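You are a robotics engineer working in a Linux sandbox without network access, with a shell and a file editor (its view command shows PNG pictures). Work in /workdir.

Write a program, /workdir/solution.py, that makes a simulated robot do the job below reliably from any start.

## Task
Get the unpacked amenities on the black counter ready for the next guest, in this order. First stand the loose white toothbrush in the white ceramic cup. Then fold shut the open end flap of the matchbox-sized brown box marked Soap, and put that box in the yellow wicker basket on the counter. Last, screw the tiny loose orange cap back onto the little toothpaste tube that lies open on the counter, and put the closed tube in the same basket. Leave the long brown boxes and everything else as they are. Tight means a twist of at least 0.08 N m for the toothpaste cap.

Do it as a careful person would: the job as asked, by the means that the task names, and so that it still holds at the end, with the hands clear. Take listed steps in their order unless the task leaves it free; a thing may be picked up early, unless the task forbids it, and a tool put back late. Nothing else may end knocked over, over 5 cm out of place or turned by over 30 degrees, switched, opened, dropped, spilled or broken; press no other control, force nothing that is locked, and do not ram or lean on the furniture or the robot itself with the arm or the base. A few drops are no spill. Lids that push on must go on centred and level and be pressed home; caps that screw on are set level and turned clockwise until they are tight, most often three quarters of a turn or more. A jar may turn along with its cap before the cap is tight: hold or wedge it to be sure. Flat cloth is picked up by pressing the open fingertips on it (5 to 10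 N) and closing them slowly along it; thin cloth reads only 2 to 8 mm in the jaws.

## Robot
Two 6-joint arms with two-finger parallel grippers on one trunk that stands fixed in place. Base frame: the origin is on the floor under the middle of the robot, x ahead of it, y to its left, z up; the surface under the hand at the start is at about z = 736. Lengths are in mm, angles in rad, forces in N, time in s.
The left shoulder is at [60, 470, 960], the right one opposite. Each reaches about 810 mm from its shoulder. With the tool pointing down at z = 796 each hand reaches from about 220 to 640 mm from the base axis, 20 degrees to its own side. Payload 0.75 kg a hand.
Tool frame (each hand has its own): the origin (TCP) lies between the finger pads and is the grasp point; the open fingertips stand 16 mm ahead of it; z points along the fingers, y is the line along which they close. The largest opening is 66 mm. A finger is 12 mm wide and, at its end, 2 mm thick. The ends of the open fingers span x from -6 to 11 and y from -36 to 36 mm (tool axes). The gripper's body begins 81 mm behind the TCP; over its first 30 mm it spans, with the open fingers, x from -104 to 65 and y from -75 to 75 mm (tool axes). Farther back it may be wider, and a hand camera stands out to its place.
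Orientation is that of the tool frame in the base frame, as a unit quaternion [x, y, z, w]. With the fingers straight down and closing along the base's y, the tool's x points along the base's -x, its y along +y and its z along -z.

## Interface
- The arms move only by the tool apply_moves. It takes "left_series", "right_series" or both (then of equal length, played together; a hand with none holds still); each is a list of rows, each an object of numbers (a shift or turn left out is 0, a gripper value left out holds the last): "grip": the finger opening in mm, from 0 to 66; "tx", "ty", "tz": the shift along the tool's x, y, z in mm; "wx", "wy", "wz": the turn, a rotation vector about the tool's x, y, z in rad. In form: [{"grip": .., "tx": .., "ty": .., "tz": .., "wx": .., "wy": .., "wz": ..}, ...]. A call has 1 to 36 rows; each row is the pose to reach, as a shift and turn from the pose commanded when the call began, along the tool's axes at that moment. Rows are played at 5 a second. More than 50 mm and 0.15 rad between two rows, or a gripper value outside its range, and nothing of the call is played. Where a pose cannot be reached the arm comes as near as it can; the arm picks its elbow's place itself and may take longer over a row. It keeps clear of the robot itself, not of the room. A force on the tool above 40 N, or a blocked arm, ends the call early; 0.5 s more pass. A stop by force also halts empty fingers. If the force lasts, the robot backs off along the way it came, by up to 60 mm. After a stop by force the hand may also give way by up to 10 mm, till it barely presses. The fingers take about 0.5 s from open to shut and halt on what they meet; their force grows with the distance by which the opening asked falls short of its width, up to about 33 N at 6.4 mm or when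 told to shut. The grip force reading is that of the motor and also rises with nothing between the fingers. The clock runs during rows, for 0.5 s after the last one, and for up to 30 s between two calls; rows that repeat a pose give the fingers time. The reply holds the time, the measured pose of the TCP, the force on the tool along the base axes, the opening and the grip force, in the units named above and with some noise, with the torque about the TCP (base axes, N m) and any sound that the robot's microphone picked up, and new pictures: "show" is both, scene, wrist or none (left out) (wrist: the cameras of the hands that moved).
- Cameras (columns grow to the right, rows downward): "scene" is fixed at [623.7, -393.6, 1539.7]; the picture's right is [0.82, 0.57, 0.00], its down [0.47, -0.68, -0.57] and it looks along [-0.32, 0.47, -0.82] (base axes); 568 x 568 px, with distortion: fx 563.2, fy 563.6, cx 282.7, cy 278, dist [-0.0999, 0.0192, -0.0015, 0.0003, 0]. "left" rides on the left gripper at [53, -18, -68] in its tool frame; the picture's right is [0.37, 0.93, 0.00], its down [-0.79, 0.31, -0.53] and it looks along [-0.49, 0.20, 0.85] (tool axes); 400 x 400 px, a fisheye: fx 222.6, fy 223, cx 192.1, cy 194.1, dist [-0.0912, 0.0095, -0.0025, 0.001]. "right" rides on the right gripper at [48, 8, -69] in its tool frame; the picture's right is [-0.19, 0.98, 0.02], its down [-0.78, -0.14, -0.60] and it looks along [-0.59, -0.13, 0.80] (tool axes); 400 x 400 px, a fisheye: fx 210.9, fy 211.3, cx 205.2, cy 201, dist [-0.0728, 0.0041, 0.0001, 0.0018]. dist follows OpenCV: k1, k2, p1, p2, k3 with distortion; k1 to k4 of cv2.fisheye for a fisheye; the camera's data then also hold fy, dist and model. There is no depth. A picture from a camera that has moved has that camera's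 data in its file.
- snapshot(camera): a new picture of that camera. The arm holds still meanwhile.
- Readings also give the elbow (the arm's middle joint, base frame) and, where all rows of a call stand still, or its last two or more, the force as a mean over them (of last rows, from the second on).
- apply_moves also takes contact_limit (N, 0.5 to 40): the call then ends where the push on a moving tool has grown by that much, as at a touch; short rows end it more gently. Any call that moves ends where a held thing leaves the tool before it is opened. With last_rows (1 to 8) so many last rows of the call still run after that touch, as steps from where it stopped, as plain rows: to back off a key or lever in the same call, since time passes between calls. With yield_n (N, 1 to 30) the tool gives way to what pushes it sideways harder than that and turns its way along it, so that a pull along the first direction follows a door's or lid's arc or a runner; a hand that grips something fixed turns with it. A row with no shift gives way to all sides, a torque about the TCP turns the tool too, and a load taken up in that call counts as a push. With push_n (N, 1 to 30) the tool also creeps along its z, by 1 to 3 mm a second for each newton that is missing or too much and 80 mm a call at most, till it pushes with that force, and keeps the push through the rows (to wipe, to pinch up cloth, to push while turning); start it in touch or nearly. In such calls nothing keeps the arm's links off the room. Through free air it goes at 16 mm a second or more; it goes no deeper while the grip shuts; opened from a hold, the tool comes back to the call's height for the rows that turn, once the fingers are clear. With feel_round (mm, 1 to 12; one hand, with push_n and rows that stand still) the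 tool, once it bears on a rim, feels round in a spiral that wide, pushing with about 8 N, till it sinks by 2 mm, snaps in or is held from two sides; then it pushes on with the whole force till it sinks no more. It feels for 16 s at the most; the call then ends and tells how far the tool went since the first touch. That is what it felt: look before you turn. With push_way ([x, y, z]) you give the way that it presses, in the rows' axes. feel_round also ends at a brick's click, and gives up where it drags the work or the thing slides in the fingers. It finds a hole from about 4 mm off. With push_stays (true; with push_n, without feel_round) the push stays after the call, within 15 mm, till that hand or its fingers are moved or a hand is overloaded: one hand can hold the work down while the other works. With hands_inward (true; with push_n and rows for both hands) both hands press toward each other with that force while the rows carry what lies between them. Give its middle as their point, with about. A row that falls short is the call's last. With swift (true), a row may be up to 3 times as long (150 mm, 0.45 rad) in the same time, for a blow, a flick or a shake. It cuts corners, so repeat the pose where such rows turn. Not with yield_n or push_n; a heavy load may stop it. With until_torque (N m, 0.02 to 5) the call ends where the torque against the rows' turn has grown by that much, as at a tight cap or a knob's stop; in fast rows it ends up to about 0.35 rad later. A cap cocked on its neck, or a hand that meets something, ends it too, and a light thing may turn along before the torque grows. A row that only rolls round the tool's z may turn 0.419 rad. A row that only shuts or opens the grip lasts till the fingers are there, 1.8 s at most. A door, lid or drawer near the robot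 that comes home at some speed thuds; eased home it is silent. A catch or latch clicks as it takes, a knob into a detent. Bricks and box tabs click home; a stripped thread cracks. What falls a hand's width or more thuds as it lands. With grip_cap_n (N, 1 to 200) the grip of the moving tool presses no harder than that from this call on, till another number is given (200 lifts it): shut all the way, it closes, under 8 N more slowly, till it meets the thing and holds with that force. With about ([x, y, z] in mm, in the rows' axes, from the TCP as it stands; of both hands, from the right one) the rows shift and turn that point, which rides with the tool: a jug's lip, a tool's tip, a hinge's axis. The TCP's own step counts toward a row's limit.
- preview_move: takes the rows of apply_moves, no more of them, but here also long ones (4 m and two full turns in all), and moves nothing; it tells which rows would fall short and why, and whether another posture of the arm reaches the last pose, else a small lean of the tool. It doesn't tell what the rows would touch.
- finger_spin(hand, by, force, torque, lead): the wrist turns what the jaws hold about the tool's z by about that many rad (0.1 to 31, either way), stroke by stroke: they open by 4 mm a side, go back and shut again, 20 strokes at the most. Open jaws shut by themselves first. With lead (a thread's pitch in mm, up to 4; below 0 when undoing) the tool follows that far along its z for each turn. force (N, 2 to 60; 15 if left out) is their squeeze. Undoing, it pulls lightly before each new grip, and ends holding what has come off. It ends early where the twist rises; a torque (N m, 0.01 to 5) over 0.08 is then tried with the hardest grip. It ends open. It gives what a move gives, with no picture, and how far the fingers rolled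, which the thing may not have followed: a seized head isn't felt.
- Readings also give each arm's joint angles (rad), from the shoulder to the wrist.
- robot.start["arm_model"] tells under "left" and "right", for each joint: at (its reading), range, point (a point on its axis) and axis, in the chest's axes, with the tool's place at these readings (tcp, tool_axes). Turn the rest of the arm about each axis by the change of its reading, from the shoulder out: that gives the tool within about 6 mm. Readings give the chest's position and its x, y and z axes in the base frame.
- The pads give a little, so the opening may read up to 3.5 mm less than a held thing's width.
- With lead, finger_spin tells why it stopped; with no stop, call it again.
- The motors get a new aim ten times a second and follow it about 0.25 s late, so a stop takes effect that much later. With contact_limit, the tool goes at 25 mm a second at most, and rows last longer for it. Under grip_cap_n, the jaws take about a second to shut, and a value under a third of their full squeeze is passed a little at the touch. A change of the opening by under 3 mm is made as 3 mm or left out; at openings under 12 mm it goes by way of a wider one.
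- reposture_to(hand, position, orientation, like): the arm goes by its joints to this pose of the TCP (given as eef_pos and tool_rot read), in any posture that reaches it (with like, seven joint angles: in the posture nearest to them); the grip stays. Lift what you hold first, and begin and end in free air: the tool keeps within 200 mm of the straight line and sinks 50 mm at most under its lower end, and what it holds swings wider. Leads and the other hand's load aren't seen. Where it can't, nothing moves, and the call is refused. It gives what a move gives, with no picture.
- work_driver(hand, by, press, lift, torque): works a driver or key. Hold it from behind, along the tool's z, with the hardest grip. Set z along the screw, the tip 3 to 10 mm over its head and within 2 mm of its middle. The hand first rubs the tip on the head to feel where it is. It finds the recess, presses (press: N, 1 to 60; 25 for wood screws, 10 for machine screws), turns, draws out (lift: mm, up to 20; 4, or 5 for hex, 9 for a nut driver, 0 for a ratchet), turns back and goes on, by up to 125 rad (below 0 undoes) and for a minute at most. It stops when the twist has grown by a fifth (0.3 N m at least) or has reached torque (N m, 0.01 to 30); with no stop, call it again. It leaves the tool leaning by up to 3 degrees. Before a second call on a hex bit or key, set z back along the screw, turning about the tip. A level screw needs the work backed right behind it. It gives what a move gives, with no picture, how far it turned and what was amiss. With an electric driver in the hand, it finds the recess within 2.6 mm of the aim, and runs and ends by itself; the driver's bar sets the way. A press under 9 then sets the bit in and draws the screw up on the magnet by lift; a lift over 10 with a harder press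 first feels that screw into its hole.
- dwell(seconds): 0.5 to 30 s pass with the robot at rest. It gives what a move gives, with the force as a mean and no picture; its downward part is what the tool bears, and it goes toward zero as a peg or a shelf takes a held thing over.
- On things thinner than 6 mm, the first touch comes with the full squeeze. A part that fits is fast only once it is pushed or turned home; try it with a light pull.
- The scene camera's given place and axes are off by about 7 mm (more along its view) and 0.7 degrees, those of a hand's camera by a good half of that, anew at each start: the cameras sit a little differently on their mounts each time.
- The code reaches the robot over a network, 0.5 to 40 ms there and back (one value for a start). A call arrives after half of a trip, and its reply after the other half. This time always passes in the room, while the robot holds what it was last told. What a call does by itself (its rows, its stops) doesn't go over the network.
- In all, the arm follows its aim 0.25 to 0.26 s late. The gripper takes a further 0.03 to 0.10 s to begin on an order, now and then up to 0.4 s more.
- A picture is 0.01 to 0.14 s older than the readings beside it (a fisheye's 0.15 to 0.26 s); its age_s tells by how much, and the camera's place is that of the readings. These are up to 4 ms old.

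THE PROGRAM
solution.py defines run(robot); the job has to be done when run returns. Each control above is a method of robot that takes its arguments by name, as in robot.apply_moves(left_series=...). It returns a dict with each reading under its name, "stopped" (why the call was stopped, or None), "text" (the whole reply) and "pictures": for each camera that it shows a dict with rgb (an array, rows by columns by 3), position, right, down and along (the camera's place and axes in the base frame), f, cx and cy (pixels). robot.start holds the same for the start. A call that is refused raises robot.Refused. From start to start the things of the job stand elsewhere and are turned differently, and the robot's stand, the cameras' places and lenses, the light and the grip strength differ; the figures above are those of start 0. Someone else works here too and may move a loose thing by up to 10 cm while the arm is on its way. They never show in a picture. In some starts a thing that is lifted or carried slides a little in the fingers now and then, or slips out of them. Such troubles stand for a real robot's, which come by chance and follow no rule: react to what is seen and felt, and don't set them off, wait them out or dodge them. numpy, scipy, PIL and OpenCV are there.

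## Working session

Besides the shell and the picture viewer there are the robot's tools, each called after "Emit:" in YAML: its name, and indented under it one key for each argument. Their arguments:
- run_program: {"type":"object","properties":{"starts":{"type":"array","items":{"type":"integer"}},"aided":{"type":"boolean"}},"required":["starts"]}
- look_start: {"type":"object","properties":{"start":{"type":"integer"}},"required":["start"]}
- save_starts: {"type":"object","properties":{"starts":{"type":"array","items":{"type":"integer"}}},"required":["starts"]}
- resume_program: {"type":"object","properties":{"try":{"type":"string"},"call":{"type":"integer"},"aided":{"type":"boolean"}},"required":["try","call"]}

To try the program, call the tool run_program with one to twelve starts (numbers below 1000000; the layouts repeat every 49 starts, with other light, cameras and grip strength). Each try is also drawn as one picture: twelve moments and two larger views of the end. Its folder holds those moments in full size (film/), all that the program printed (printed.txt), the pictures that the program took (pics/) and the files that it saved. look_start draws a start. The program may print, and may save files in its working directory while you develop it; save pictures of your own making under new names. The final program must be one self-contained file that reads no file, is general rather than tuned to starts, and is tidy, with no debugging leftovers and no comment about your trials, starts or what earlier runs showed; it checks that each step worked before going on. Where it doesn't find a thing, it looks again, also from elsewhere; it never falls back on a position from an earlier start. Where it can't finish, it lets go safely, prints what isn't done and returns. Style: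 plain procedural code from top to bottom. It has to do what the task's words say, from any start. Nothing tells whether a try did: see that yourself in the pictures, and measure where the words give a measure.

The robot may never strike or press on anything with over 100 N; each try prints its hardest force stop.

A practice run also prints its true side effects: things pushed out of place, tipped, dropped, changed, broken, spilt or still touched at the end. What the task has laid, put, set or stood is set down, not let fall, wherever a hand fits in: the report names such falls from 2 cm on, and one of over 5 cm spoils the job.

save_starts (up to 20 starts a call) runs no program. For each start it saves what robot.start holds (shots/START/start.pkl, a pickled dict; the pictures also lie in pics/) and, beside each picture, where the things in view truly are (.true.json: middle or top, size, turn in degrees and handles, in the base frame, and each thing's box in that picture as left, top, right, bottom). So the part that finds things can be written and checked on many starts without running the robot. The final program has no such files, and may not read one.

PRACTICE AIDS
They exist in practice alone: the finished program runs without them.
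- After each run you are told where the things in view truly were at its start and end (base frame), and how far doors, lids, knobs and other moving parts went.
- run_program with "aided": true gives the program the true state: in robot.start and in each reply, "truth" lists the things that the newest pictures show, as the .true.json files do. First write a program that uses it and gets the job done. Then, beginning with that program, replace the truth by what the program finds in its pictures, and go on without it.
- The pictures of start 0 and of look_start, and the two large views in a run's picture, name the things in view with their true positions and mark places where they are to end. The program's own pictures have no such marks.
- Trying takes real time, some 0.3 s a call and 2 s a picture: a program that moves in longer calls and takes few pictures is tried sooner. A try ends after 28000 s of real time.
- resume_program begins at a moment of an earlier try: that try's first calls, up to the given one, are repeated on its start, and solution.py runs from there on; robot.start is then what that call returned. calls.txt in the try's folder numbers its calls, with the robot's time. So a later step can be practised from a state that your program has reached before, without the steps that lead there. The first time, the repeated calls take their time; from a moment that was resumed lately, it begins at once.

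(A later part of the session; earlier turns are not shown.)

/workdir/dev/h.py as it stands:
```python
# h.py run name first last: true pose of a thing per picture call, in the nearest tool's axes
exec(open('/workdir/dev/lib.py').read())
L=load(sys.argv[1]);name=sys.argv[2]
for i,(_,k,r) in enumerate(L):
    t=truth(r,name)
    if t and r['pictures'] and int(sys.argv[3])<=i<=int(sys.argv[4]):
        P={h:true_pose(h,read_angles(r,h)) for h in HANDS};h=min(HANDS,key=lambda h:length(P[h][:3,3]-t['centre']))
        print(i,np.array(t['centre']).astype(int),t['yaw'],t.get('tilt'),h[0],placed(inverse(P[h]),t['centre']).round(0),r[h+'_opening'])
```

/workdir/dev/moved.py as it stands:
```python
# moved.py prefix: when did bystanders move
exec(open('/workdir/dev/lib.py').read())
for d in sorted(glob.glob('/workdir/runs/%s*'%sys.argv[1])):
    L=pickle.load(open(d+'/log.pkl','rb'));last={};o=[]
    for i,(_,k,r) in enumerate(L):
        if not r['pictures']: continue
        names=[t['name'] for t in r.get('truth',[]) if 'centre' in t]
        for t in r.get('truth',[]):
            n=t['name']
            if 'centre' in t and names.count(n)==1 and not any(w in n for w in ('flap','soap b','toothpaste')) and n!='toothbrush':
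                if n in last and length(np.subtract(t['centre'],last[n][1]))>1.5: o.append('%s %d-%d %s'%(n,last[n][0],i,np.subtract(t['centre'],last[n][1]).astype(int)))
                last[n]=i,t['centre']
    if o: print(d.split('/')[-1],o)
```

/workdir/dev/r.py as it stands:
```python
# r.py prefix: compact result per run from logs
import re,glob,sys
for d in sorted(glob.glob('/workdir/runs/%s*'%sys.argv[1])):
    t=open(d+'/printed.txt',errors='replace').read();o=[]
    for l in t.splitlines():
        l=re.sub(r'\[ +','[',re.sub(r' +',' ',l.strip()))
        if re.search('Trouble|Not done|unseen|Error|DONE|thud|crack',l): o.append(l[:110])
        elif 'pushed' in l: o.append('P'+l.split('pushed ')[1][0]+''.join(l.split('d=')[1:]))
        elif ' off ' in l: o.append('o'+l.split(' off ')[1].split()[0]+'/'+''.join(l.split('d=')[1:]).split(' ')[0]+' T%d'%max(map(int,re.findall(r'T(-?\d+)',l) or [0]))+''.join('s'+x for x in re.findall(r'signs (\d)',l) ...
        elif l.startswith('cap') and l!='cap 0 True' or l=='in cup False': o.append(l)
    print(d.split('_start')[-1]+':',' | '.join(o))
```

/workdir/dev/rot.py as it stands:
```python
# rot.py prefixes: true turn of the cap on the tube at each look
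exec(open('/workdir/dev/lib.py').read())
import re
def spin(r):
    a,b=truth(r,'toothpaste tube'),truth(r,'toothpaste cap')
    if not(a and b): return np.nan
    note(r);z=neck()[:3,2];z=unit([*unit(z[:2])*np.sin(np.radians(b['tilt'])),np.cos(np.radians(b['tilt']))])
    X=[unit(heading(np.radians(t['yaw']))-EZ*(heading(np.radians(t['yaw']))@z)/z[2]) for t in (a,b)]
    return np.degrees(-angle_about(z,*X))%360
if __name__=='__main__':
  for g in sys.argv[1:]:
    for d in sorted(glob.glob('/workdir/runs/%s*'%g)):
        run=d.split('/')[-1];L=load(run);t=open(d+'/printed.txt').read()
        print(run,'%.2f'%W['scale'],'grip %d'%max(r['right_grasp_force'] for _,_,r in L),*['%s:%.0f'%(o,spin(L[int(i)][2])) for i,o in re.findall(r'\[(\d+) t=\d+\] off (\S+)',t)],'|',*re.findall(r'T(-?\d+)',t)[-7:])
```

Emit:
run_program:
  starts: [6382,6873,7364,7855,8346,8837,9328,9819,10310,10801,11292,11783]
  aided: true

```text
start 6382: the program ran to its end; ended at 461 s after 217 calls; force stops 0; side effects: none; picture: runs/056_start6382/film.png
truly, at the start (base frame, mm): toothbrush middle [467.0, -112.0, 747.0], turned 100.0 degrees; toothbrush cup top [627.0, -225.0, 747.0], turned -84.0 degrees; right end flap middle [386.0, 103.0, 763.0], turned to 141.7 degrees (shut 0.0, open 165.0); soap box middle [379.0, 134.0, 749.0], turned -78.0 degrees; counter basket middle [595.0, 19.0, 776.0], turned -92.0 degrees; toothpaste tube middle [404.0, -79.0, 747.0], turned 3.0 degrees; toothpaste cap middle [375.0, -114.0, 746.0], turned -49.0 degrees; left end flap middle [374.0, 159.0, 748.0], turned to -0.0 degrees (shut 0.0, open 165.0); toothbrush cup middle [627.0, -225.0, 791.0], turned -84.0 degrees; shampoo bottle cap middle [650.0, 212.0, 809.0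], turned -83.0 degrees; body wash bottle cap middle [649.0, 275.0, 809.0], turned -22.0 degrees; lotion bottle cap middle [633.0, 324.0, 809.0], turned -80.0 degrees; small shampoo bottle middle [650.0, 212.0, 777.0], turned -83.0 degrees; small body wash bottle middle [649.0, 275.0, 777.0], turned -22.0 degrees; small lotion bottle middle [633.0, 324.0, 777.0], turned -80.0 degrees
truly, at the end (base frame, mm): toothbrush middle [643.0, -225.0, 826.0], turned 2.0 degrees; toothbrush cup top [627.0, -225.0, 747.0], turned -84.0 degrees; right end flap middle [580.0, 24.0, 755.0], turned to -0.0 degrees (shut 0.0, open 165.0); soap box middle [587.0, 48.0, 756.0], turned -106.0 degrees; counter basket middle [595.0, 19.0, 776.0], turned -92.0 degrees; toothpaste tube middle [585.0, -5.0, 755.0], turned -47.0 degrees; lotion bottle cap middle [633.0, 324.0, 809.0], turned -80.0 degrees; toothbrush cup middle [627.0, -225.0, 791.0], turned -84.0 degrees; body wash bottle cap middle [649.0, 275.0, 809.0], turned -22.0 degrees; shampoo bottle cap middle [650.0, 212.0, 809.0], turned -83.0 degrees; small lotion bottle middle [633.0, 324.0, 777.0], turned -80.0 degrees; small body wash bottle middle [649.0, 275.0, 777.0], turned -22.0 degrees; small shampoo bottle middle [650.0, 212.0, 777.0], turned -83.0 degrees; left end flap middle [593.0, 73.0, 755.0], turned to -0.0 degrees (shut 0.0, open 165.0); toothpaste cap middle [561.0, -27.0, 755.0], turned -47.0 degrees
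truly, parts that move: right end flap turns from 0 (shut) to 165 (open) degrees: 141.7 at the start, -0 to 141.7 on the way, -0 at the end; left end flap turns from 0 (shut) to 165 (open) degrees: -0 at the start, -0 to -0 on the way, -0 at the end; left end flap turns from 0 (shut) to 165 (open) degrees: -0 at the start, -0 to -0 on the way, -0 at the end; left end flap turns from 0 (shut) to 165 (open) degrees: -0 at the start, -0 to -0 on the way, -0 at the end; right end flap turns from 0 (shut) to 165 (open) degrees: 141.7 at the start, 141.7 to 141.7 on the way, 141.7 at the end; right end flap turns from 0 (shut) to 165 (open) degrees: -0 at the start, -0 to -0 on the way, -0 at the end; right end flap turns from 0 (shut) to 165 (open) degrees: -0 at the start, -0 to -0 on the way, -0 at the end; spray bottle trigger turns from 0 (shut) to 20 (open) degrees: -0 at the start, -0 to -0 on the way, -0 at the end

start 6873: the program ran to its end; ended at 512 s after 247 calls; force stops 0; side effects: none; picture: runs/056_start6873/film.png
truly, at the start (base frame, mm): toothbrush middle [313.0, -198.0, 748.0], turned 11.0 degrees; toothbrush cup top [534.0, -247.0, 748.0], turned -86.0 degrees; right end flap middle [313.0, 84.0, 763.0], turned to 129.2 degrees (shut 0.0, open 165.0); soap box middle [323.0, 115.0, 750.0], turned -106.0 degrees; counter basket middle [519.0, -17.0, 777.0], turned 136.0 degrees; toothpaste tube middle [339.0, -97.0, 749.0], turned -1.0 degrees; toothpaste cap middle [307.0, -100.0, 747.0], turned -47.0 degrees; toothbrush cup middle [534.0, -247.0, 792.0], turned -86.0 degrees; shampoo bottle cap middle [603.0, 159.0, 810.0], turned -102.0 degrees; small shampoo bottle middle [603.0, 159.0, 778.0], turned -102.0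 degrees
truly, at the end (base frame, mm): toothbrush middle [550.0, -245.0, 828.0], turned 5.0 degrees; toothbrush cup top [534.0, -247.0, 748.0], turned -86.0 degrees; right end flap middle [489.0, -21.0, 756.0], turned to -0.0 degrees (shut 0.0, open 165.0); soap box middle [502.0, 0.0, 757.0], turned -121.0 degrees; counter basket middle [519.0, -17.0, 777.0], turned 136.0 degrees; toothpaste tube middle [527.0, -48.0, 756.0], turned -60.0 degrees; toothbrush cup middle [534.0, -247.0, 792.0], turned -86.0 degrees; lotion bottle cap middle [602.0, 293.0, 810.0], turned -68.0 degrees; shampoo bottle cap middle [603.0, 159.0, 810.0], turned -102.0 degrees; toothpaste cap middle [499.0, -65.0, 756.0], turned 120.0 degrees; body wash bottle cap middle [620.0, 225.0, 810.0], turned -30.0 degrees; small lotion bottle middle [602.0, 293.0, 778.0], turned -68.0 degrees; small shampoo bottle middle [603.0, 159.0, 778.0], turned -102.0 degrees; small body wash bottle middle [620.0, 225.0, 778.0], turned -30.0 degrees; comb box middle [636.0, -280.0, 747.0], turned 87.0 degrees; right end flap middle [631.0, -375.0, 747.0], turned to -0.0 degrees (shut 0.0, open 165.0)
truly, parts that move: right end flap turns from 0 (shut) to 165 (open) degrees: 129.2 at the start, -0 to 129.2 on the way, -0 at the end; left end flap turns from 0 (shut) to 165 (open) degrees: -0 at the start, -0 to -0 on the way, -0 at the end; left end flap turns from 0 (shut) to 165 (open) degrees: -0 at the start, -0 to -0 on the way, -0 at the end; left end flap turns from 0 (shut) to 165 (open) degrees: -0 at the start, -0 to -0 on the way, -0 at the end; right end flap turns from 0 (shut) to 165 (open) degrees: 129.2 at the start, 129.2 to 129.2 on the way, 129.2 at the end; right end flap turns from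 0 (shut) to 165 (open) degrees: -0 at the start, -0 to -0 on the way, -0 at the end; left end flap turns from 0 (shut) to 165 (open) degrees: -0 at the start, -0 to -0 on the way, -0 at the end; spray bottle trigger turns from 0 (shut) to 20 (open) degrees: -0 at the start, -0 to -0 on the way, -0 at the end

start 7364: the program ran to its end; ended at 456 s after 205 calls; force stops 0; side effects: none; picture: runs/056_start7364/film.png
truly, at the start (base frame, mm): toothbrush middle [460.0, -162.0, 747.0], turned -168.0 degrees; toothbrush cup top [609.0, -247.0, 747.0], turned -102.0 degrees; right end flap middle [377.0, 63.0, 763.0], turned to 136.3 degrees (shut 0.0, open 165.0); soap box middle [371.0, 95.0, 749.0], turned -79.0 degrees; counter basket middle [599.0, 34.0, 776.0], turned -7.0 degrees; toothpaste tube middle [387.0, -97.0, 748.0], turned 2.0 degrees; toothpaste cap middle [353.0, -115.0, 747.0], turned -87.0 degrees; shampoo bottle cap middle [631.0, 187.0, 809.0], turned -123.0 degrees; small shampoo bottle middle [631.0, 187.0, 777.0], turned -123.0 degrees; body wash bottle cap middle [636.0, 252.0, 809.0], turned -103.0 degrees; small body wash bottle middle [636.0, 252.0, 777.0], turned -103.0 degrees; lotion bottle cap middle [634.0, 327.0, 809.0], turned -84.0 degrees; toothbrush cup middle [609.0, -247.0, 791.0], turned -102.0 degrees; small lotion bottle middle [634.0, 327.0, 777.0], turned -84.0 degrees
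truly, at the end (base frame, mm): toothbrush middle [624.0, -251.0, 827.0], turned -11.0 degrees; toothbrush cup top [609.0, -247.0, 747.0], turned -102.0 degrees; right end flap middle [555.0, 21.0, 755.0], turned to -0.0 degrees (shut 0.0, open 165.0); soap box middle [568.0, 43.0, 756.0], turned -121.0 degrees; counter basket middle [599.0, 34.0, 776.0], turned -7.0 degrees; toothpaste tube middle [620.0, 12.0, 755.0], turned -119.0 degrees; toothbrush cup middle [609.0, -247.0, 791.0], turned -102.0 degrees; body wash bottle cap middle [636.0, 252.0, 809.0], turned -103.0 degrees; shampoo bottle cap middle [631.0, 187.0, 809.0], turned -123.0 degrees; lotion bottle cap middle [634.0, 327.0, 809.0], turned -84.0 degrees; small body wash bottle middle [636.0, 252.0, 777.0], turned -103.0 degrees; small shampoo bottle middle [631.0, 187.0, 777.0], turned -123.0 degrees; small lotion bottle middle [634.0, 327.0, 777.0], turned -84.0 degrees; toothpaste cap middle [591.0, 28.0, 755.0], turned -119.0 degrees
truly, parts that move: right end flap turns from 0 (shut) to 165 (open) degrees: 136.3 at the start, -0 to 136.3 on the way, -0 at the end; right end flap turns from 0 (shut) to 165 (open) degrees: 136.3 at the start, 136.3 to 136.3 on the way, 136.3 at the end; left end flap turns from 0 (shut) to 165 (open) degrees: -0 at the start, -0 to -0 on the way, -0 at the end; right end flap turns from 0 (shut) to 165 (open) degrees: -0 at the start, -0 to -0 on the way, -0 at the end; left end flap turns from 0 (shut) to 165 (open) degrees: -0 at the start, -0 to -0 on the way, -0 at the end; left end flap turns from 0 (shut) to 165 (open) degrees: -0 at the start, -0 to -0 on the way, -0 at the end; right end flap turns from 0 (shut) to 165 (open) degrees: -0 at the start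, -0 to -0 on the way, -0 at the end; spray bottle trigger turns from 0 (shut) to 20 (open) degrees: -0 at the start, -0 to -0 on the way, -0 at the end

start 7855: the program ran to its end; ended at 514 s after 235 calls; force stops 0; side effects: none; picture: runs/056_start7855/film.png
truly, at the start (base frame, mm): toothbrush middle [456.0, -202.0, 739.0], turned -137.0 degrees; toothbrush cup top [606.0, -234.0, 739.0], turned -110.0 degrees; right end flap middle [384.0, 86.0, 753.0], turned to 122.8 degrees (shut 0.0, open 165.0); soap box middle [391.0, 118.0, 741.0], turned -101.0 degrees; counter basket middle [608.0, -33.0, 768.0], turned -85.0 degrees; toothpaste tube middle [405.0, -88.0, 739.0], turned -3.0 degrees; toothpaste cap middle [365.0, -104.0, 738.0], turned -40.0 degrees; toothbrush cup middle [606.0, -234.0, 783.0], turned -110.0 degrees; shampoo bottle cap middle [677.0, 165.0, 801.0], turned -103.0 degrees; small shampoo bottle middle [677.0, 165.0, 769.0], turned -103.0 degrees; body wash bottle cap middle [698.0, 240.0, 801.0], turned -60.0 degrees; lotion bottle cap middle [673.0, 309.0, 801.0], turned -115.0 degrees
truly, at the end (base frame, mm): toothbrush middle [622.0, -233.0, 818.0], turned 4.0 degrees; toothbrush cup top [606.0, -234.0, 739.0], turned -110.0 degrees; right end flap middle [590.0, -40.0, 747.0], turned to -0.0 degrees (shut 0.0, open 165.0); soap box middle [596.0, -64.0, 748.0], turned 105.0 degrees; counter basket middle [608.0, -33.0, 768.0], turned -85.0 degrees; toothpaste tube middle [659.0, -39.0, 748.0], turned 34.0 degrees; toothbrush cup middle [606.0, -234.0, 783.0], turned -110.0 degrees; lotion bottle cap middle [673.0, 309.0, 801.0], turned -115.0 degrees; left end flap middle [603.0,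 -89.0, 747.0], turned to -0.0 degrees (shut 0.0, open 165.0); small steel bin middle [569.0, -521.0, 820.0], turned -112.0 degrees; shampoo bottle cap middle [677.0, 165.0, 801.0], turned -103.0 degrees; top drawer middle [442.0, -334.0, 593.0], slid to 0.0 (shut 0.0, open 380.0); small lotion bottle middle [673.0, 309.0, 769.0], turned -115.0 degrees; body wash bottle cap middle [698.0, 240.0, 801.0], turned -60.0 degrees
truly, parts that move: right end flap turns from 0 (shut) to 165 (open) degrees: 122.8 at the start, -0 to 122.8 on the way, -0 at the end; right end flap turns from 0 (shut) to 165 (open) degrees: 122.8 at the start, 122.8 to 122.8 on the way, 122.8 at the end; left end flap turns from 0 (shut) to 165 (open) degrees: -0 at the start, -0 to -0 on the way, -0 at the end; right end flap turns from 0 (shut) to 165 (open) degrees: -0 at the start, -0 to -0 on the way, -0 at the end; left end flap turns from 0 (shut) to 165 (open) degrees: -0 at the start, -0 to -0 on the way, -0 at the end; left end flap turns from 0 (shut) to 165 (open) degrees: -0 at the start, -0 to -0 on the way, -0 at the end; top drawer slides from 0 (shut) to 380 (open) mm: 0 at the start, 0 to 0 on the way, 0 at the end; left end flap turns from 0 (shut) to 165 (open) degrees: -0 at the start, -0 to -0 on the way, -0 at the end

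start 8346: the program ran to its end; ended at 459 s after 216 calls; force stops 0; side effects: none; picture: runs/056_start8346/film.png
truly, at the start (base frame, mm): toothbrush middle [446.0, -121.0, 737.0], turned 157.0 degrees; toothbrush cup top [614.0, -170.0, 737.0], turned -89.0 degrees; right end flap middle [381.0, 138.0, 751.0], turned to 120.9 degrees (shut 0.0, open 165.0); soap box middle [392.0, 170.0, 739.0], turned -109.0 degrees; counter basket middle [614.0, 64.0, 766.0], turned -21.0 degrees; toothpaste tube middle [400.0, -36.0, 738.0], turned 1.0 degrees; toothpaste cap middle [370.0, -50.0, 737.0], turned -71.0 degrees; toothbrush cup middle [614.0, -170.0, 781.0], turned -89.0 degrees
truly, at the end (base frame, mm): toothbrush middle [630.0, -170.0, 817.0], turned -1.0 degrees; toothbrush cup top [614.0, -170.0, 737.0], turned -89.0 degrees; soap box middle [586.0, 69.0, 746.0], turned 74.0 degrees; counter basket middle [614.0, 64.0, 766.0], turned -21.0 degrees; toothpaste tube middle [624.0, 95.0, 745.0], turned 59.0 degrees; toothbrush cup middle [614.0, -170.0, 781.0], turned -89.0 degrees; shampoo bottle cap middle [650.0, 235.0, 799.0], turned -67.0 degrees; small shampoo bottle middle [650.0, 235.0, 767.0], turned -67.0 degrees; body wash bottle cap middle [676.0, 303.0, 799.0], turned -34.0 degrees; small steel bin middle [634.0, -437.0, 818.0], turned -89.0 degrees; left end flap middle [579.0, 45.0, 745.0], turned to -0.0 degrees (shut 0.0, open 165.0); lotion bottle cap middle [661.0, 377.0, 799.0], turned -84.0 degrees; small body wash bottle middle [676.0, 303.0, 767.0], turned -34.0 degrees; small lotion bottle middle [661.0, 377.0, 767.0], turned -84.0 degrees
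truly, parts that move: right end flap turns from 0 (shut) to 165 (open) degrees: 120.9 at the start, -0 to 120.9 on the way, -0 at the end; right end flap turns from 0 (shut) to 165 (open) degrees: 120.9 at the start, 120.9 to 120.9 on the way, 120.9 at the end; right end flap turns from 0 (shut) to 165 (open) degrees: -0 at the start, -0 to -0 on the way, -0 at the end; left end flap turns from 0 (shut) to 165 (open) degrees: -0 at the start, -0 to -0 on the way, -0 at the end; left end flap turns from 0 (shut) to 165 (open) degrees: -0 at the start, -0 to -0 on the way, -0 at the end; left end flap turns from 0 (shut) to 165 (open) degrees: -0 at the start, -0 to -0 on the way, -0 at the end; left end flap turns from 0 (shut) to 165 (open) degrees: -0 at the start, -0 to -0 on the way, -0 at the end; left end flap turns from 0 (shut) to 165 (open) degrees: -0 at the start, -0 to -0 on the way, -0 at the end

start 8837: the program ran to its end; ended at 398 s after 186 calls; force stops 0; side effects: none; picture: runs/056_start8837/film.png
truly, at the start (base frame, mm): toothbrush middle [332.0, -160.0, 743.0], turned 30.0 degrees; right end flap middle [356.0, 104.0, 756.0], turned to 113.0 degrees (shut 0.0, open 165.0); soap box middle [346.0, 136.0, 745.0], turned -73.0 degrees; counter basket middle [524.0, 66.0, 772.0], turned 26.0 degrees; toothpaste tube middle [364.0, -58.0, 743.0], turned 6.0 degrees; left end flap middle [338.0, 161.0, 744.0], turned to -0.0 degrees (shut 0.0, open 165.0); toothpaste cap middle [327.0, -78.0, 742.0], turned -73.0 degrees; toothbrush cup middle [587.0, -173.0, 787.0], turned -95.0 degrees; shampoo bottle cap middle [599.0, 232.0, 805.0], turned -73.0 degrees; body wash bottle cap middle [605.0, 294.0, 805.0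], turned -56.0 degrees; small shampoo bottle middle [599.0, 232.0, 773.0], turned -73.0 degrees; lotion bottle cap middle [571.0, 374.0, 805.0], turned -25.0 degrees; small body wash bottle middle [605.0, 294.0, 773.0], turned -56.0 degrees; small lotion bottle middle [571.0, 374.0, 773.0], turned -25.0 degrees
truly, at the end (base frame, mm): toothbrush middle [602.0, -173.0, 823.0], turned -4.0 degrees; toothbrush cup top [587.0, -173.0, 743.0], turned -95.0 degrees; right end flap middle [481.0, 73.0, 751.0], turned to -0.0 degrees (shut 0.0, open 165.0); soap box middle [503.0, 86.0, 752.0], turned -150.0 degrees; counter basket middle [524.0, 66.0, 772.0], turned 26.0 degrees; toothpaste tube middle [514.0, 38.0, 750.0], turned 73.0 degrees; lotion bottle cap middle [571.0, 374.0, 805.0], turned -25.0 degrees; shampoo bottle cap middle [599.0, 232.0, 805.0], turned -73.0 degrees; body wash bottle cap middle [605.0, 294.0, 805.0], turned -56.0 degrees; toothbrush cup middle [587.0, -173.0, 787.0], turned -95.0 degrees; left end flap middle [525.0, 98.0, 751.0], turned to -0.0 degrees (shut 0.0, open 165.0); small lotion bottle middle [571.0, 374.0, 773.0], turned -25.0 degrees; small shampoo bottle middle [599.0, 232.0, 773.0], turned -73.0 degrees; small body wash bottle middle [605.0, 294.0, 773.0], turned -56.0 degrees; toothpaste cap middle [544.0, 29.0, 750.0], turned 73.0 degrees
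truly, parts that move: right end flap turns from 0 (shut) to 165 (open) degrees: 113 at the start, -0 to 113 on the way, -0 at the end; left end flap turns from 0 (shut) to 165 (open) degrees: -0 at the start, -0 to -0 on the way, -0 at the end; right end flap turns from 0 (shut) to 165 (open) degrees: 113 at the start, 113 to 113 on the way, 113 at the end; left end flap turns from 0 (shut) to 165 (open) degrees: -0 at the start, -0 to -0 on the way, -0 at the end; left end flap turns from 0 (shut) to 165 (open) degrees: -0 at the start, -0 to -0 on the way, -0 at the end; right end flap turns from 0 (shut) to 165 (open) degrees: -0 at the start, -0 to -0 on the way, -0 at the end; spray bottle trigger turns from 0 (shut) to 20 (open) degrees: -0 at the start, -0 to -0 on the way, -0 at the end; left end flap turns from 0 (shut) to 165 (open) degrees: -0 at the start, -0 to -0 on the way, -0 at the end

start 9328: the program ran to its end; ended at 427 s after 198 calls; force stops 0; side effects: none; picture: runs/056_start9328/film.png
truly, at the start (base frame, mm): toothbrush middle [484.0, -167.0, 746.0], turned -30.0 degrees; toothbrush cup top [636.0, -192.0, 746.0], turned -86.0 degrees; right end flap middle [407.0, 98.0, 759.0], turned to 114.5 degrees (shut 0.0, open 165.0); soap box middle [396.0, 130.0, 748.0], turned -70.0 degrees; counter basket middle [590.0, 21.0, 775.0], turned -158.0 degrees; toothpaste tube middle [417.0, -61.0, 746.0], turned 3.0 degrees; left end flap middle [387.0, 153.0, 747.0], turned to -0.0 degrees (shut 0.0, open 165.0); toothpaste cap middle [380.0, -88.0, 745.0], turned -123.0 degrees; shampoo bottle cap middle [669.0, 219.0, 808.0], turned -46.0 degrees; body wash bottle cap middle [661.0, 300.0, 808.0], turned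 -18.0 degrees; small shampoo bottle middle [669.0, 219.0, 776.0], turned -46.0 degrees; small body wash bottle middle [661.0, 300.0, 776.0], turned -18.0 degrees
truly, at the end (base frame, mm): toothbrush middle [652.0, -196.0, 828.0], turned -2.0 degrees; toothbrush cup top [636.0, -192.0, 746.0], turned -86.0 degrees; soap box middle [552.0, 24.0, 755.0], turned -149.0 degrees; counter basket middle [590.0, 21.0, 775.0], turned -158.0 degrees; toothpaste tube middle [607.0, 51.0, 755.0], turned 120.0 degrees; toothbrush cup middle [636.0, -192.0, 790.0], turned -86.0 degrees; body wash bottle cap middle [661.0, 300.0, 808.0], turned -18.0 degrees; lotion bottle cap middle [646.0, 367.0, 808.0], turned -70.0 degrees; shampoo bottle cap middle [669.0, 219.0, 808.0], turned -46.0 degrees; left end flap middle [574.0, 37.0, 754.0], turned to -0.0 degrees (shut 0.0, open 165.0); small body wash bottle middle [661.0, 300.0, 776.0], turned -18.0 degrees; small lotion bottle middle [646.0, 367.0, 776.0], turned -70.0 degrees; small shampoo bottle middle [669.0, 219.0, 776.0], turned -46.0 degrees; top drawer middle [479.0, -304.0, 600.0], slid to 0.0 (shut 0.0, open 380.0)
truly, parts that move: right end flap turns from 0 (shut) to 165 (open) degrees: 114.5 at the start, -0 to 114.5 on the way, -0 at the end; left end flap turns from 0 (shut) to 165 (open) degrees: -0 at the start, -0 to -0 on the way, -0 at the end; right end flap turns from 0 (shut) to 165 (open) degrees: 114.5 at the start, 114.5 to 114.5 on the way, 114.5 at the end; left end flap turns from 0 (shut) to 165 (open) degrees: -0 at the start, -0 to -0 on the way, -0 at the end; left end flap turns from 0 (shut) to 165 (open) degrees: -0 at the start, -0 to -0 on the way, -0 at the end; right end flap turns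 from 0 (shut) to 165 (open) degrees: -0 at the start, -0 to -0 on the way, -0 at the end; top drawer slides from 0 (shut) to 380 (open) mm: 0 at the start, 0 to 0 on the way, 0 at the end; right end flap turns from 0 (shut) to 165 (open) degrees: -0 at the start, -0 to -0 on the way, -0 at the end

start 9819: the program ran to its end; ended at 507 s after 233 calls; force stops 0; side effects: none; picture: runs/056_start9819/film.png
truly, at the start (base frame, mm): toothbrush middle [359.0, -236.0, 736.0], turned 79.0 degrees; right end flap middle [375.0, 83.0, 749.0], turned to 111.1 degrees (shut 0.0, open 165.0); soap box middle [390.0, 114.0, 738.0], turned -115.0 degrees; counter basket middle [540.0, -2.0, 765.0], turned 139.0 degrees; toothpaste tube middle [374.0, -96.0, 737.0], turned -7.0 degrees; toothpaste cap middle [339.0, -113.0, 736.0], turned -96.0 degrees; shampoo bottle cap middle [658.0, 141.0, 798.0], turned -101.0 degrees; toothbrush cup middle [553.0, -260.0, 780.0], turned -99.0 degrees; small shampoo bottle middle [658.0, 141.0, 766.0], turned -101.0 degrees; body wash bottle cap middle [692.0, 204.0, 798.0], turned -84.0 degrees; lotion bottle cap middle [672.0, 262.0, 798.0], turned -35.0 degrees; small body wash bottle middle [692.0, 204.0, 766.0], turned -84.0 degrees; small lotion bottle middle [672.0, 262.0, 766.0], turned -35.0 degrees
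truly, at the end (base frame, mm): toothbrush middle [568.0, -263.0, 816.0], turned -11.0 degrees; toothbrush cup top [553.0, -260.0, 736.0], turned -99.0 degrees; right end flap middle [508.0, -6.0, 745.0], turned to -0.0 degrees (shut 0.0, open 165.0); soap box middle [521.0, 15.0, 745.0], turned -122.0 degrees; counter basket middle [540.0, -2.0, 765.0], turned 139.0 degrees; toothpaste tube middle [554.0, -38.0, 744.0], turned -40.0 degrees; toothbrush cup middle [553.0, -260.0, 780.0], turned -99.0 degrees; toothpaste cap middle [534.0, -63.0, 744.0], turned -40.0 degrees; lotion bottle cap middle [672.0, 262.0, 798.0], turned -35.0 degrees; shampoo bottle cap middle [658.0, 141.0, 798.0], turned -101.0 degrees; small lotion bottle middle [672.0, 262.0, 766.0], turned -35.0 degrees; small shampoo bottle middle [658.0, 141.0, 766.0], turned -101.0 degrees; comb box middle [646.0, -299.0, 736.0], turned 86.0 degrees; body wash bottle cap middle [692.0, 204.0, 798.0], turned -84.0 degrees
truly, parts that move: right end flap turns from 0 (shut) to 165 (open) degrees: 111.1 at the start, -0 to 111.1 on the way, -0 at the end; right end flap turns from 0 (shut) to 165 (open) degrees: 111.1 at the start, 111.1 to 111.1 on the way, 111.1 at the end; left end flap turns from 0 (shut) to 165 (open) degrees: -0 at the start, -0 to -0 on the way, -0 at the end; right end flap turns from 0 (shut) to 165 (open) degrees: -0 at the start, -0 to -0 on the way, -0 at the end; left end flap turns from 0 (shut) to 165 (open) degrees: -0 at the start, -0 to -0 on the way, -0 at the end; left end flap turns from 0 (shut) to 165 (open) degrees: -0 at the start, -0 to -0 on the way, -0 at the end; spray bottle trigger turns from 0 (shut) to 20 (open) degrees: -0 at the start, -0 to -0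 on the way, -0 at the end; right end flap turns from 0 (shut) to 165 (open) degrees: -0 at the start, -0 to -0 on the way, -0 at the end

start 10310: the program ran to its end; ended at 413 s after 189 calls; force stops 0; side effects: none; picture: runs/056_start10310/film.png
truly, at the start (base frame, mm): toothbrush middle [414.0, -102.0, 733.0], turned 28.0 degrees; toothbrush cup top [571.0, -116.0, 732.0], turned -98.0 degrees; right end flap middle [337.0, 169.0, 751.0], turned to 164.6 degrees (shut 0.0, open 165.0); soap box middle [336.0, 198.0, 734.0], turned -87.0 degrees; counter basket middle [551.0, 150.0, 761.0], turned -150.0 degrees; toothpaste tube middle [353.0, 5.0, 733.0], turned 5.0 degrees; toothpaste cap middle [321.0, -24.0, 732.0], turned -25.0 degrees; shampoo bottle cap middle [574.0, 296.0, 794.0], turned -66.0 degrees; toothbrush cup middle [571.0, -116.0, 776.0], turned -98.0 degrees; lotion bottle cap middle [561.0, 422.0, 794.0], turned -112.0 degrees; body wash bottle cap middle [599.0, 366.0, 794.0], turned -48.0 degrees; small shampoo bottle middle [574.0, 296.0, 762.0], turned -66.0 degrees; small lotion bottle middle [561.0, 422.0, 762.0], turned -112.0 degrees; soap bar middle [336.0, 198.0, 733.0], turned -87.0 degrees; left end flap middle [335.0, 223.0, 734.0], turned to -0.0 degrees (shut 0.0, open 165.0); small body wash bottle middle [599.0, 366.0, 762.0], turned -48.0 degrees
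truly, at the end (base frame, mm): toothbrush middle [583.0, -106.0, 814.0], turned 54.0 degrees; toothbrush cup top [571.0, -116.0, 732.0], turned -98.0 degrees; right end flap middle [510.0, 154.0, 741.0], turned to -0.0 degrees (shut 0.0, open 165.0); soap box middle [532.0, 166.0, 741.0], turned -150.0 degrees; counter basket middle [551.0, 150.0, 761.0], turned -150.0 degrees; toothpaste tube middle [540.0, 121.0, 740.0], turned 76.0 degrees; shampoo bottle cap middle [574.0, 296.0, 794.0], turned -66.0 degrees; small shampoo bottle middle [574.0, 296.0, 762.0], turned -66.0 degrees; lotion bottle cap middle [561.0, 422.0, 794.0], turned -112.0 degrees; toothbrush cup middle [571.0, -116.0, 776.0], turned -98.0 degrees; body wash bottle cap middle [599.0, 366.0, 794.0], turned -48.0 degrees; small steel bin middle [620.0, -375.0, 815.0], turned -85.0 degrees; small lotion bottle middle [561.0, 422.0, 762.0], turned -112.0 degrees; toothpaste cap middle [571.0, 113.0, 740.0], turned 76.0 degrees; small body wash bottle middle [599.0, 366.0, 762.0], turned -48.0 degrees; right end flap middle [645.0, -238.0, 732.0], turned to -0.0 degrees (shut 0.0, open 165.0)
truly, parts that move: right end flap turns from 0 (shut) to 165 (open) degrees: 164.6 at the start, -0 to 164.6 on the way, -0 at the end; left end flap turns from 0 (shut) to 165 (open) degrees: -0 at the start, -0 to -0 on the way, -0 at the end; right end flap turns from 0 (shut) to 165 (open) degrees: 164.6 at the start, 164.6 to 164.6 on the way, 164.6 at the end; right end flap turns from 0 (shut) to 165 (open) degrees: -0 at the start, -0 to -0 on the way, -0 at the end; spray bottle trigger turns from 0 (shut) to 20 (open) degrees: -0 at the start, -0 to -0 on the way, -0 at the end; left end flap turns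 from 0 (shut) to 165 (open) degrees: -0 at the start, -0 to -0 on the way, -0 at the end; left end flap turns from 0 (shut) to 165 (open) degrees: -0 at the start, -0 to -0 on the way, -0 at the end; right end flap turns from 0 (shut) to 165 (open) degrees: -0 at the start, -0 to -0 on the way, -0 at the end

start 10801: the program ran to its end; ended at 474 s after 222 calls; force stops 0; side effects: none; picture: runs/056_start10801/film.png
truly, at the start (base frame, mm): toothbrush middle [430.0, -170.0, 744.0], turned 14.0 degrees; toothbrush cup top [630.0, -200.0, 744.0], turned -81.0 degrees; right end flap middle [378.0, 99.0, 761.0], turned to 143.0 degrees (shut 0.0, open 165.0); soap box middle [380.0, 130.0, 746.0], turned -93.0 degrees; counter basket middle [578.0, 25.0, 773.0], turned 27.0 degrees; toothpaste tube middle [414.0, -61.0, 745.0], turned 4.0 degrees; toothpaste cap middle [379.0, -76.0, 743.0], turned -97.0 degrees; soap bar middle [380.0, 130.0, 745.0], turned -93.0 degrees; toothbrush cup middle [630.0, -200.0, 788.0], turned -81.0 degrees; shampoo bottle cap middle [657.0, 243.0, 806.0], turned -78.0 degrees; body wash bottle cap middle [648.0, 302.0, 806.0], turned -33.0 degrees; small shampoo bottle middle [657.0, 243.0, 774.0], turned -78.0 degrees
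truly, at the end (base frame, mm): toothbrush middle [645.0, -203.0, 825.0], turned 1.0 degrees; toothbrush cup top [630.0, -200.0, 744.0], turned -81.0 degrees; right end flap middle [524.0, 19.0, 752.0], turned to -0.0 degrees (shut 0.0, open 165.0); soap box middle [546.0, 32.0, 753.0], turned -151.0 degrees; counter basket middle [578.0, 25.0, 773.0], turned 27.0 degrees; toothpaste tube middle [576.0, -10.0, 752.0], turned -53.0 degrees; toothbrush cup middle [630.0, -200.0, 788.0], turned -81.0 degrees; body wash bottle cap middle [648.0, 302.0, 806.0], turned -33.0 degrees; shampoo bottle cap middle [657.0, 243.0, 806.0], turned -78.0 degrees; lotion bottle cap middle [645.0, 364.0, 806.0], turned -17.0 degrees; toothpaste cap middle [550.0, -30.0, 752.0], turned -53.0 degrees; small body wash bottle middle [648.0, 302.0, 774.0], turned -33.0 degrees; small shampoo bottle middle [657.0, 243.0, 774.0], turned -78.0 degrees; small lotion bottle middle [645.0, 364.0, 774.0], turned -17.0 degrees
truly, parts that move: right end flap turns from 0 (shut) to 165 (open) degrees: 143 at the start, -0 to 143 on the way, -0 at the end; left end flap turns from 0 (shut) to 165 (open) degrees: -0 at the start, -0 to -0 on the way, -0 at the end; right end flap turns from 0 (shut) to 165 (open) degrees: 143 at the start, 143 to 143 on the way, 143 at the end; right end flap turns from 0 (shut) to 165 (open) degrees: -0 at the start, -0 to -0 on the way, -0 at the end; spray bottle trigger turns from 0 (shut) to 20 (open) degrees: -0 at the start, -0 to -0 on the way, -0 at the end; left end flap turns from 0 (shut) to 165 (open) degrees: -0 at the start, -0 to -0 on the way, -0 at the end; left end flap turns from 0 (shut) to 165 (open) degrees: -0 at the start, -0 to -0 on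 the way, -0 at the end; right cabinet door turns from 0 (shut) to 100 (open) degrees: 0 at the start, 0 to 0 on the way, 0 at the end

start 11292: the program ran to its end; ended at 429 s after 197 calls; force stops 0; side effects: none; picture: runs/056_start11292/film.png
truly, at the start (base frame, mm): toothbrush middle [357.0, -219.0, 749.0], turned 73.0 degrees; toothbrush cup top [576.0, -197.0, 749.0], turned -93.0 degrees; right end flap middle [323.0, 95.0, 763.0], turned to 122.3 degrees (shut 0.0, open 165.0); soap box middle [316.0, 128.0, 751.0], turned -79.0 degrees; counter basket middle [509.0, 28.0, 778.0], turned -31.0 degrees; toothpaste tube middle [348.0, -73.0, 749.0], turned 4.0 degrees; left end flap middle [312.0, 153.0, 750.0], turned to -0.0 degrees (shut 0.0, open 165.0); toothpaste cap middle [322.0, -108.0, 748.0], turned -141.0 degrees; shampoo bottle cap middle [585.0, 207.0, 811.0], turned -87.0 degrees; small shampoo bottle middle [585.0, 207.0, 779.0], turned -87.0 degrees; toothbrush cup middle [576.0, -197.0, 793.0], turned -93.0 degrees; body wash bottle cap middle [591.0, 283.0, 811.0], turned -60.0 degrees
truly, at the end (base frame, mm): toothbrush middle [591.0, -197.0, 828.0], turned 0.0 degrees; toothbrush cup top [576.0, -197.0, 749.0], turned -93.0 degrees; right end flap middle [476.0, 24.0, 757.0], turned to -0.0 degrees (shut 0.0, open 165.0); soap box middle [489.0, 46.0, 758.0], turned -121.0 degrees; counter basket middle [509.0, 28.0, 778.0], turned -31.0 degrees; toothpaste tube middle [537.0, 50.0, 757.0], turned 120.0 degrees; shampoo bottle cap middle [585.0, 207.0, 811.0], turned -87.0 degrees; lotion bottle cap middle [576.0, 335.0, 811.0], turned -114.0 degrees; body wash bottle cap middle [591.0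, 283.0, 811.0], turned -60.0 degrees; toothbrush cup middle [576.0, -197.0, 793.0], turned -93.0 degrees; small shampoo bottle middle [585.0, 207.0, 779.0], turned -87.0 degrees; left end flap middle [503.0, 68.0, 757.0], turned to -0.0 degrees (shut 0.0, open 165.0); small lotion bottle middle [576.0, 335.0, 779.0], turned -114.0 degrees; small body wash bottle middle [591.0, 283.0, 779.0], turned -60.0 degrees; small steel bin middle [559.0, -452.0, 832.0], turned -45.0 degrees; toothpaste cap middle [552.0, 23.0, 755.0], turned -152.0 degrees
truly, parts that move: right end flap turns from 0 (shut) to 165 (open) degrees: 122.3 at the start, -0 to 122.3 on the way, -0 at the end; left end flap turns from 0 (shut) to 165 (open) degrees: -0 at the start, -0 to -0 on the way, -0 at the end; left end flap turns from 0 (shut) to 165 (open) degrees: -0 at the start, -0 to -0 on the way, -0 at the end; left end flap turns from 0 (shut) to 165 (open) degrees: -0 at the start, -0 to -0 on the way, -0 at the end; right end flap turns from 0 (shut) to 165 (open) degrees: 122.3 at the start, 122.3 to 122.3 on the way, 122.3 at the end; right end flap turns from 0 (shut) to 165 (open) degrees: -0 at the start, -0 to -0 on the way, -0 at the end; left end flap turns from 0 (shut) to 165 (open) degrees: -0 at the start, -0 to -0 on the way, -0 at the end; right end flap turns from 0 (shut) to 165 (open) degrees: -0 at the start, -0 to -0 on the way, -0 at the end

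start 11783: the program ran to its end; ended at 495 s after 227 calls; force stops 0; side effects: none; picture: runs/056_start11783/film.png
truly, at the start (base frame, mm): toothbrush middle [403.0, -250.0, 746.0], turned -167.0 degrees; toothbrush cup top [602.0, -284.0, 746.0], turned -110.0 degrees; right end flap middle [395.0, 51.0, 759.0], turned to 115.4 degrees (shut 0.0, open 165.0); soap box middle [386.0, 84.0, 748.0], turned -75.0 degrees; counter basket middle [562.0, -31.0, 775.0], turned -76.0 degrees; toothpaste tube middle [400.0, -113.0, 746.0], turned -2.0 degrees; left end flap middle [379.0, 108.0, 747.0], turned to -0.0 degrees (shut 0.0, open 165.0); toothpaste cap middle [357.0, -133.0, 745.0], turned -72.0 degrees
truly, at the end (base frame, mm): toothbrush middle [616.0, -290.0, 825.0], turned -23.0 degrees; toothbrush cup top [602.0, -284.0, 746.0], turned -110.0 degrees; soap box middle [554.0, -62.0, 755.0], turned -74.0 degrees; counter basket middle [562.0, -31.0, 775.0], turned -76.0 degrees; toothpaste tube middle [569.0, -5.0, 753.0], turned 58.0 degrees; toothbrush cup middle [602.0, -284.0, 790.0], turned -110.0 degrees; left end flap middle [547.0, -37.0, 754.0], turned to -0.0 degrees (shut 0.0, open 165.0); lotion bottle cap middle [672.0, 282.0, 808.0], turned -65.0 degrees; shampoo bottle cap middle [663.0, 142.0, 808.0], turned -66.0 degrees; body wash bottle cap middle [679.0, 199.0, 808.0], turned -22.0 degrees; top drawer middle [440.0, -362.0, 600.0], slid to 0.0 (shut 0.0, open 380.0); small lotion bottle middle [672.0, 282.0, 776.0], turned -65.0 degrees; toothpaste cap middle [594.0, -21.0, 753.0], turned 58.0 degrees
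truly, parts that move: right end flap turns from 0 (shut) to 165 (open) degrees: 115.4 at the start, -0 to 115.4 on the way, -0 at the end; left end flap turns from 0 (shut) to 165 (open) degrees: -0 at the start, -0 to -0 on the way, -0 at the end; right end flap turns from 0 (shut) to 165 (open) degrees: 115.4 at the start, 115.4 to 115.4 on the way, 115.4 at the end; left end flap turns from 0 (shut) to 165 (open) degrees: -0 at the start, -0 to -0 on the way, -0 at the end; left end flap turns from 0 (shut) to 165 (open) degrees: -0 at the start, -0 to -0 on the way, -0 at the end; right end flap turns from 0 (shut) to 165 (open) degrees: -0 at the start, -0 to -0 on the way, -0 at the end; top drawer slides from 0 (shut) to 380 (open) mm: 0 at the start, 0 to 0 on the way, 0 at the end; middle drawer slides from 0 (shut) to 380 (open) mm: 0 at the start, 0 to 0 on the way, 0 at the end
```

```bash
cd /workdir && python3 dev/r.py 056; python3 dev/moved.py 056
```

```text
10310: in cup False | PT-3.1 62/63 | o-2.5/-3.1 T19s0 | o-4.3/-5.3 T22s1 | o-5.1/-6.7 T30s3 | [189 t=413] DONE
10801: in cup False | PT-2.6 62/62 | o-2.9/-4.0 T16s0 | o-4.4/-5.4 T18s0 | o-5.3/-5.3 T26s2 | o-5.2/-5.8 T28s3 | [222 t=474] DONE
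11292: [18 t=72] Trouble: the brush is no longer under the hand | PT-2.5 62/62 | o-2.5/-3.8 T19s0 | o-4.4/-4.7 T18s0 | o-4.8/-5.6 T24s3 | [197 t=429] DONE
11783: in cup False | PT-2.4 63/62 | o-3.0/-2.4 T16s0 | o-4.7/-3.7 T18s0 | o-5.2/-4.6 T22s2 | o-5.1/-4.6 T22s3 | [227 t=495] DONE
6382: PT-3.5 61/61 | o-3.1/-4.0 T6s0 | o-4.7/-5.8 T16s0 | o-5.4/-5.8 T28s2 | o-5.6/-5.4 T22s2 | [217 t=461] DONE
6873: PF0.1 62/62 | PT-1.8 62/62 | o-2.6/-3.1 T12s0 | o-4.4/-4.0 T20s1 | o-5.3/-5.7 T27s1 | o-5.5/-5.7 T13s1 | [247 t=512] DONE
7364: PT-1.9 62/63 | o-3.1/-2.8 T15s0 | o-4.8/-4.6 T20s1 | o-5.6/-6.3 T28s3 | [205 t=456] DONE
7855: PT-1.8 62/63 | o-2.3/-2.2 T11s0 | o-4.1/-4.4 T18s0 | o-5.3/-5.8 T24s3 | [235 t=514] DONE
8346: PT-2.2 62/62 | o-3.0/-3.1 T20s1 | o-4.2/-4.5 T18s0 | o-5.3/-5.8 T24s2 | o-6.5/-6.2 T30s3 | [216 t=459] DONE
8837: PT-2.5 62/63 | o-2.9/-2.5 T15s0 | o-4.1/-5.2 T13s0 | o-5.2/-6.1 T26s3 | [186 t=398] DONE
9328: [56 t=152] Trouble: stopped in row 10 (left hand): the held thing left the tool; the commanded pose is now the | PT-2.5 62/63 | o-3.6/-3.9 T16s0 | o-5.1/-5.2 T16s0 | o-5.2/-5.2 T22s3 | [198 t=427] DONE
9819: [17 t=70] Trouble: the brush is no longer under the hand | in cup False | PT-3.1 62/63 | o-3.2/-4.0 T14s0 | o-5.3/-4.9 T18s0 | o-5.2/-5.8 T25s3 | [233 t=507] DONE
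```

```bash
cd /workdir; for r in 056_start11292 056_start9819 055_start981; do python3 dev/h.py $r toothbrush 15 19 | tr '\n' ';'; echo; done; for s in 6873 11783 6382; do grep -a ' off ' runs/056_start$s/printed.txt | tail -3 | sed 's/\[.*//; s/ T/ /g; s/signs/s/' | tr '\n' '|'; echo; done; python3 dev/rot.py 056_start6873 056_start11783 056_start6382 056_start8346 056_start10801; python3 dev/h.py 056_start7855 'toothpaste cap' 225 236;  python3 dev/h.py 056_start7855 'toothpaste tube' 225 236
```

```text
16 [ 357 -219  749] 73.0 0 r [-3.  6. 86.] 65.9;17 [ 410 -256  749] 71.0 0 r [-30.  66.  65.] 65.9;18 [ 410 -256  749] 71.0 0 r [-30.  66.  65.] 65.9;
15 [ 359 -236  736] 79.0 0 r [-2. -1. 85.] 66.0;16 [ 432 -252  736] 80.0 0 r [ 13. -77.  59.] 66.0;17 [ 432 -252  736] 80.0 0 r [ 13. -77.  59.] 66.0;
16 [ 465 -210  740] 110.0 0 r [ 4. -1. 81.] 66.0;17 [ 400 -222  740] 109.0 0 r [  3. -67.  53.] 66.0;18 [ 400 -222  740] 109.0 0 r [  3. -67.  53.] 66.0;
 -1 12 -9 15 0 -5 14 8 17 20 1 14 -4 15 -1 s 1| 8 -4 0 3 15 18 13 17 4 0 27 4 7 18 7 s 1| 3 3 7 13 6 7 s 1|
 0 13 4 13 16 15 -1 12 2 18 1 4 1 1 -5 s 0| 0 8 -4 18 18 17 17 22 16 1 13 s 2| 5 22 22 6 3 4 12 2 17 22 s 3|
 2 5 -3 -2 13 1 16 10 14 7 10 11 15 0 11 s 0| -1 13 -1 14 7 0 2 2 1 28 12 7 s 2| 19 11 12 19 12 16 17 22 13 11 17 3 s 2|
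056_start6873 1.07 grip 21 -2.6:301 -4.4:271 -5.3:101 -5.5:99 | 7 3 3 7 13 6 7
056_start11783 0.98 grip 23 -3.0:306 -4.7:276 -5.2:18 -5.1:18 | 6 3 4 12 2 17 22
056_start6382 1.06 grip 21 -3.1:273 -4.7:243 -5.4:326 -5.6:326 | 16 17 22 13 11 17 3
056_start8346 1.06 grip 27 -3.0:309 -4.2:279 -5.3:67 -6.5:67 | 7 7 30 29 8 3 23
056_start10801 1.09 grip 32 -2.9:331 -4.4:303 -5.3:42 -5.2:43 | 14 6 4 28 4 24 26
228 [623 -56 821] -35.0 105 r [-18.  -6.  -3.] 10.8
228 [645 -33 829] -59.0 105 r [10. -7. 14.] 10.8
235 [659 -39 748] 34.0 93 r [-195.  -21.  446.] 65.9
```

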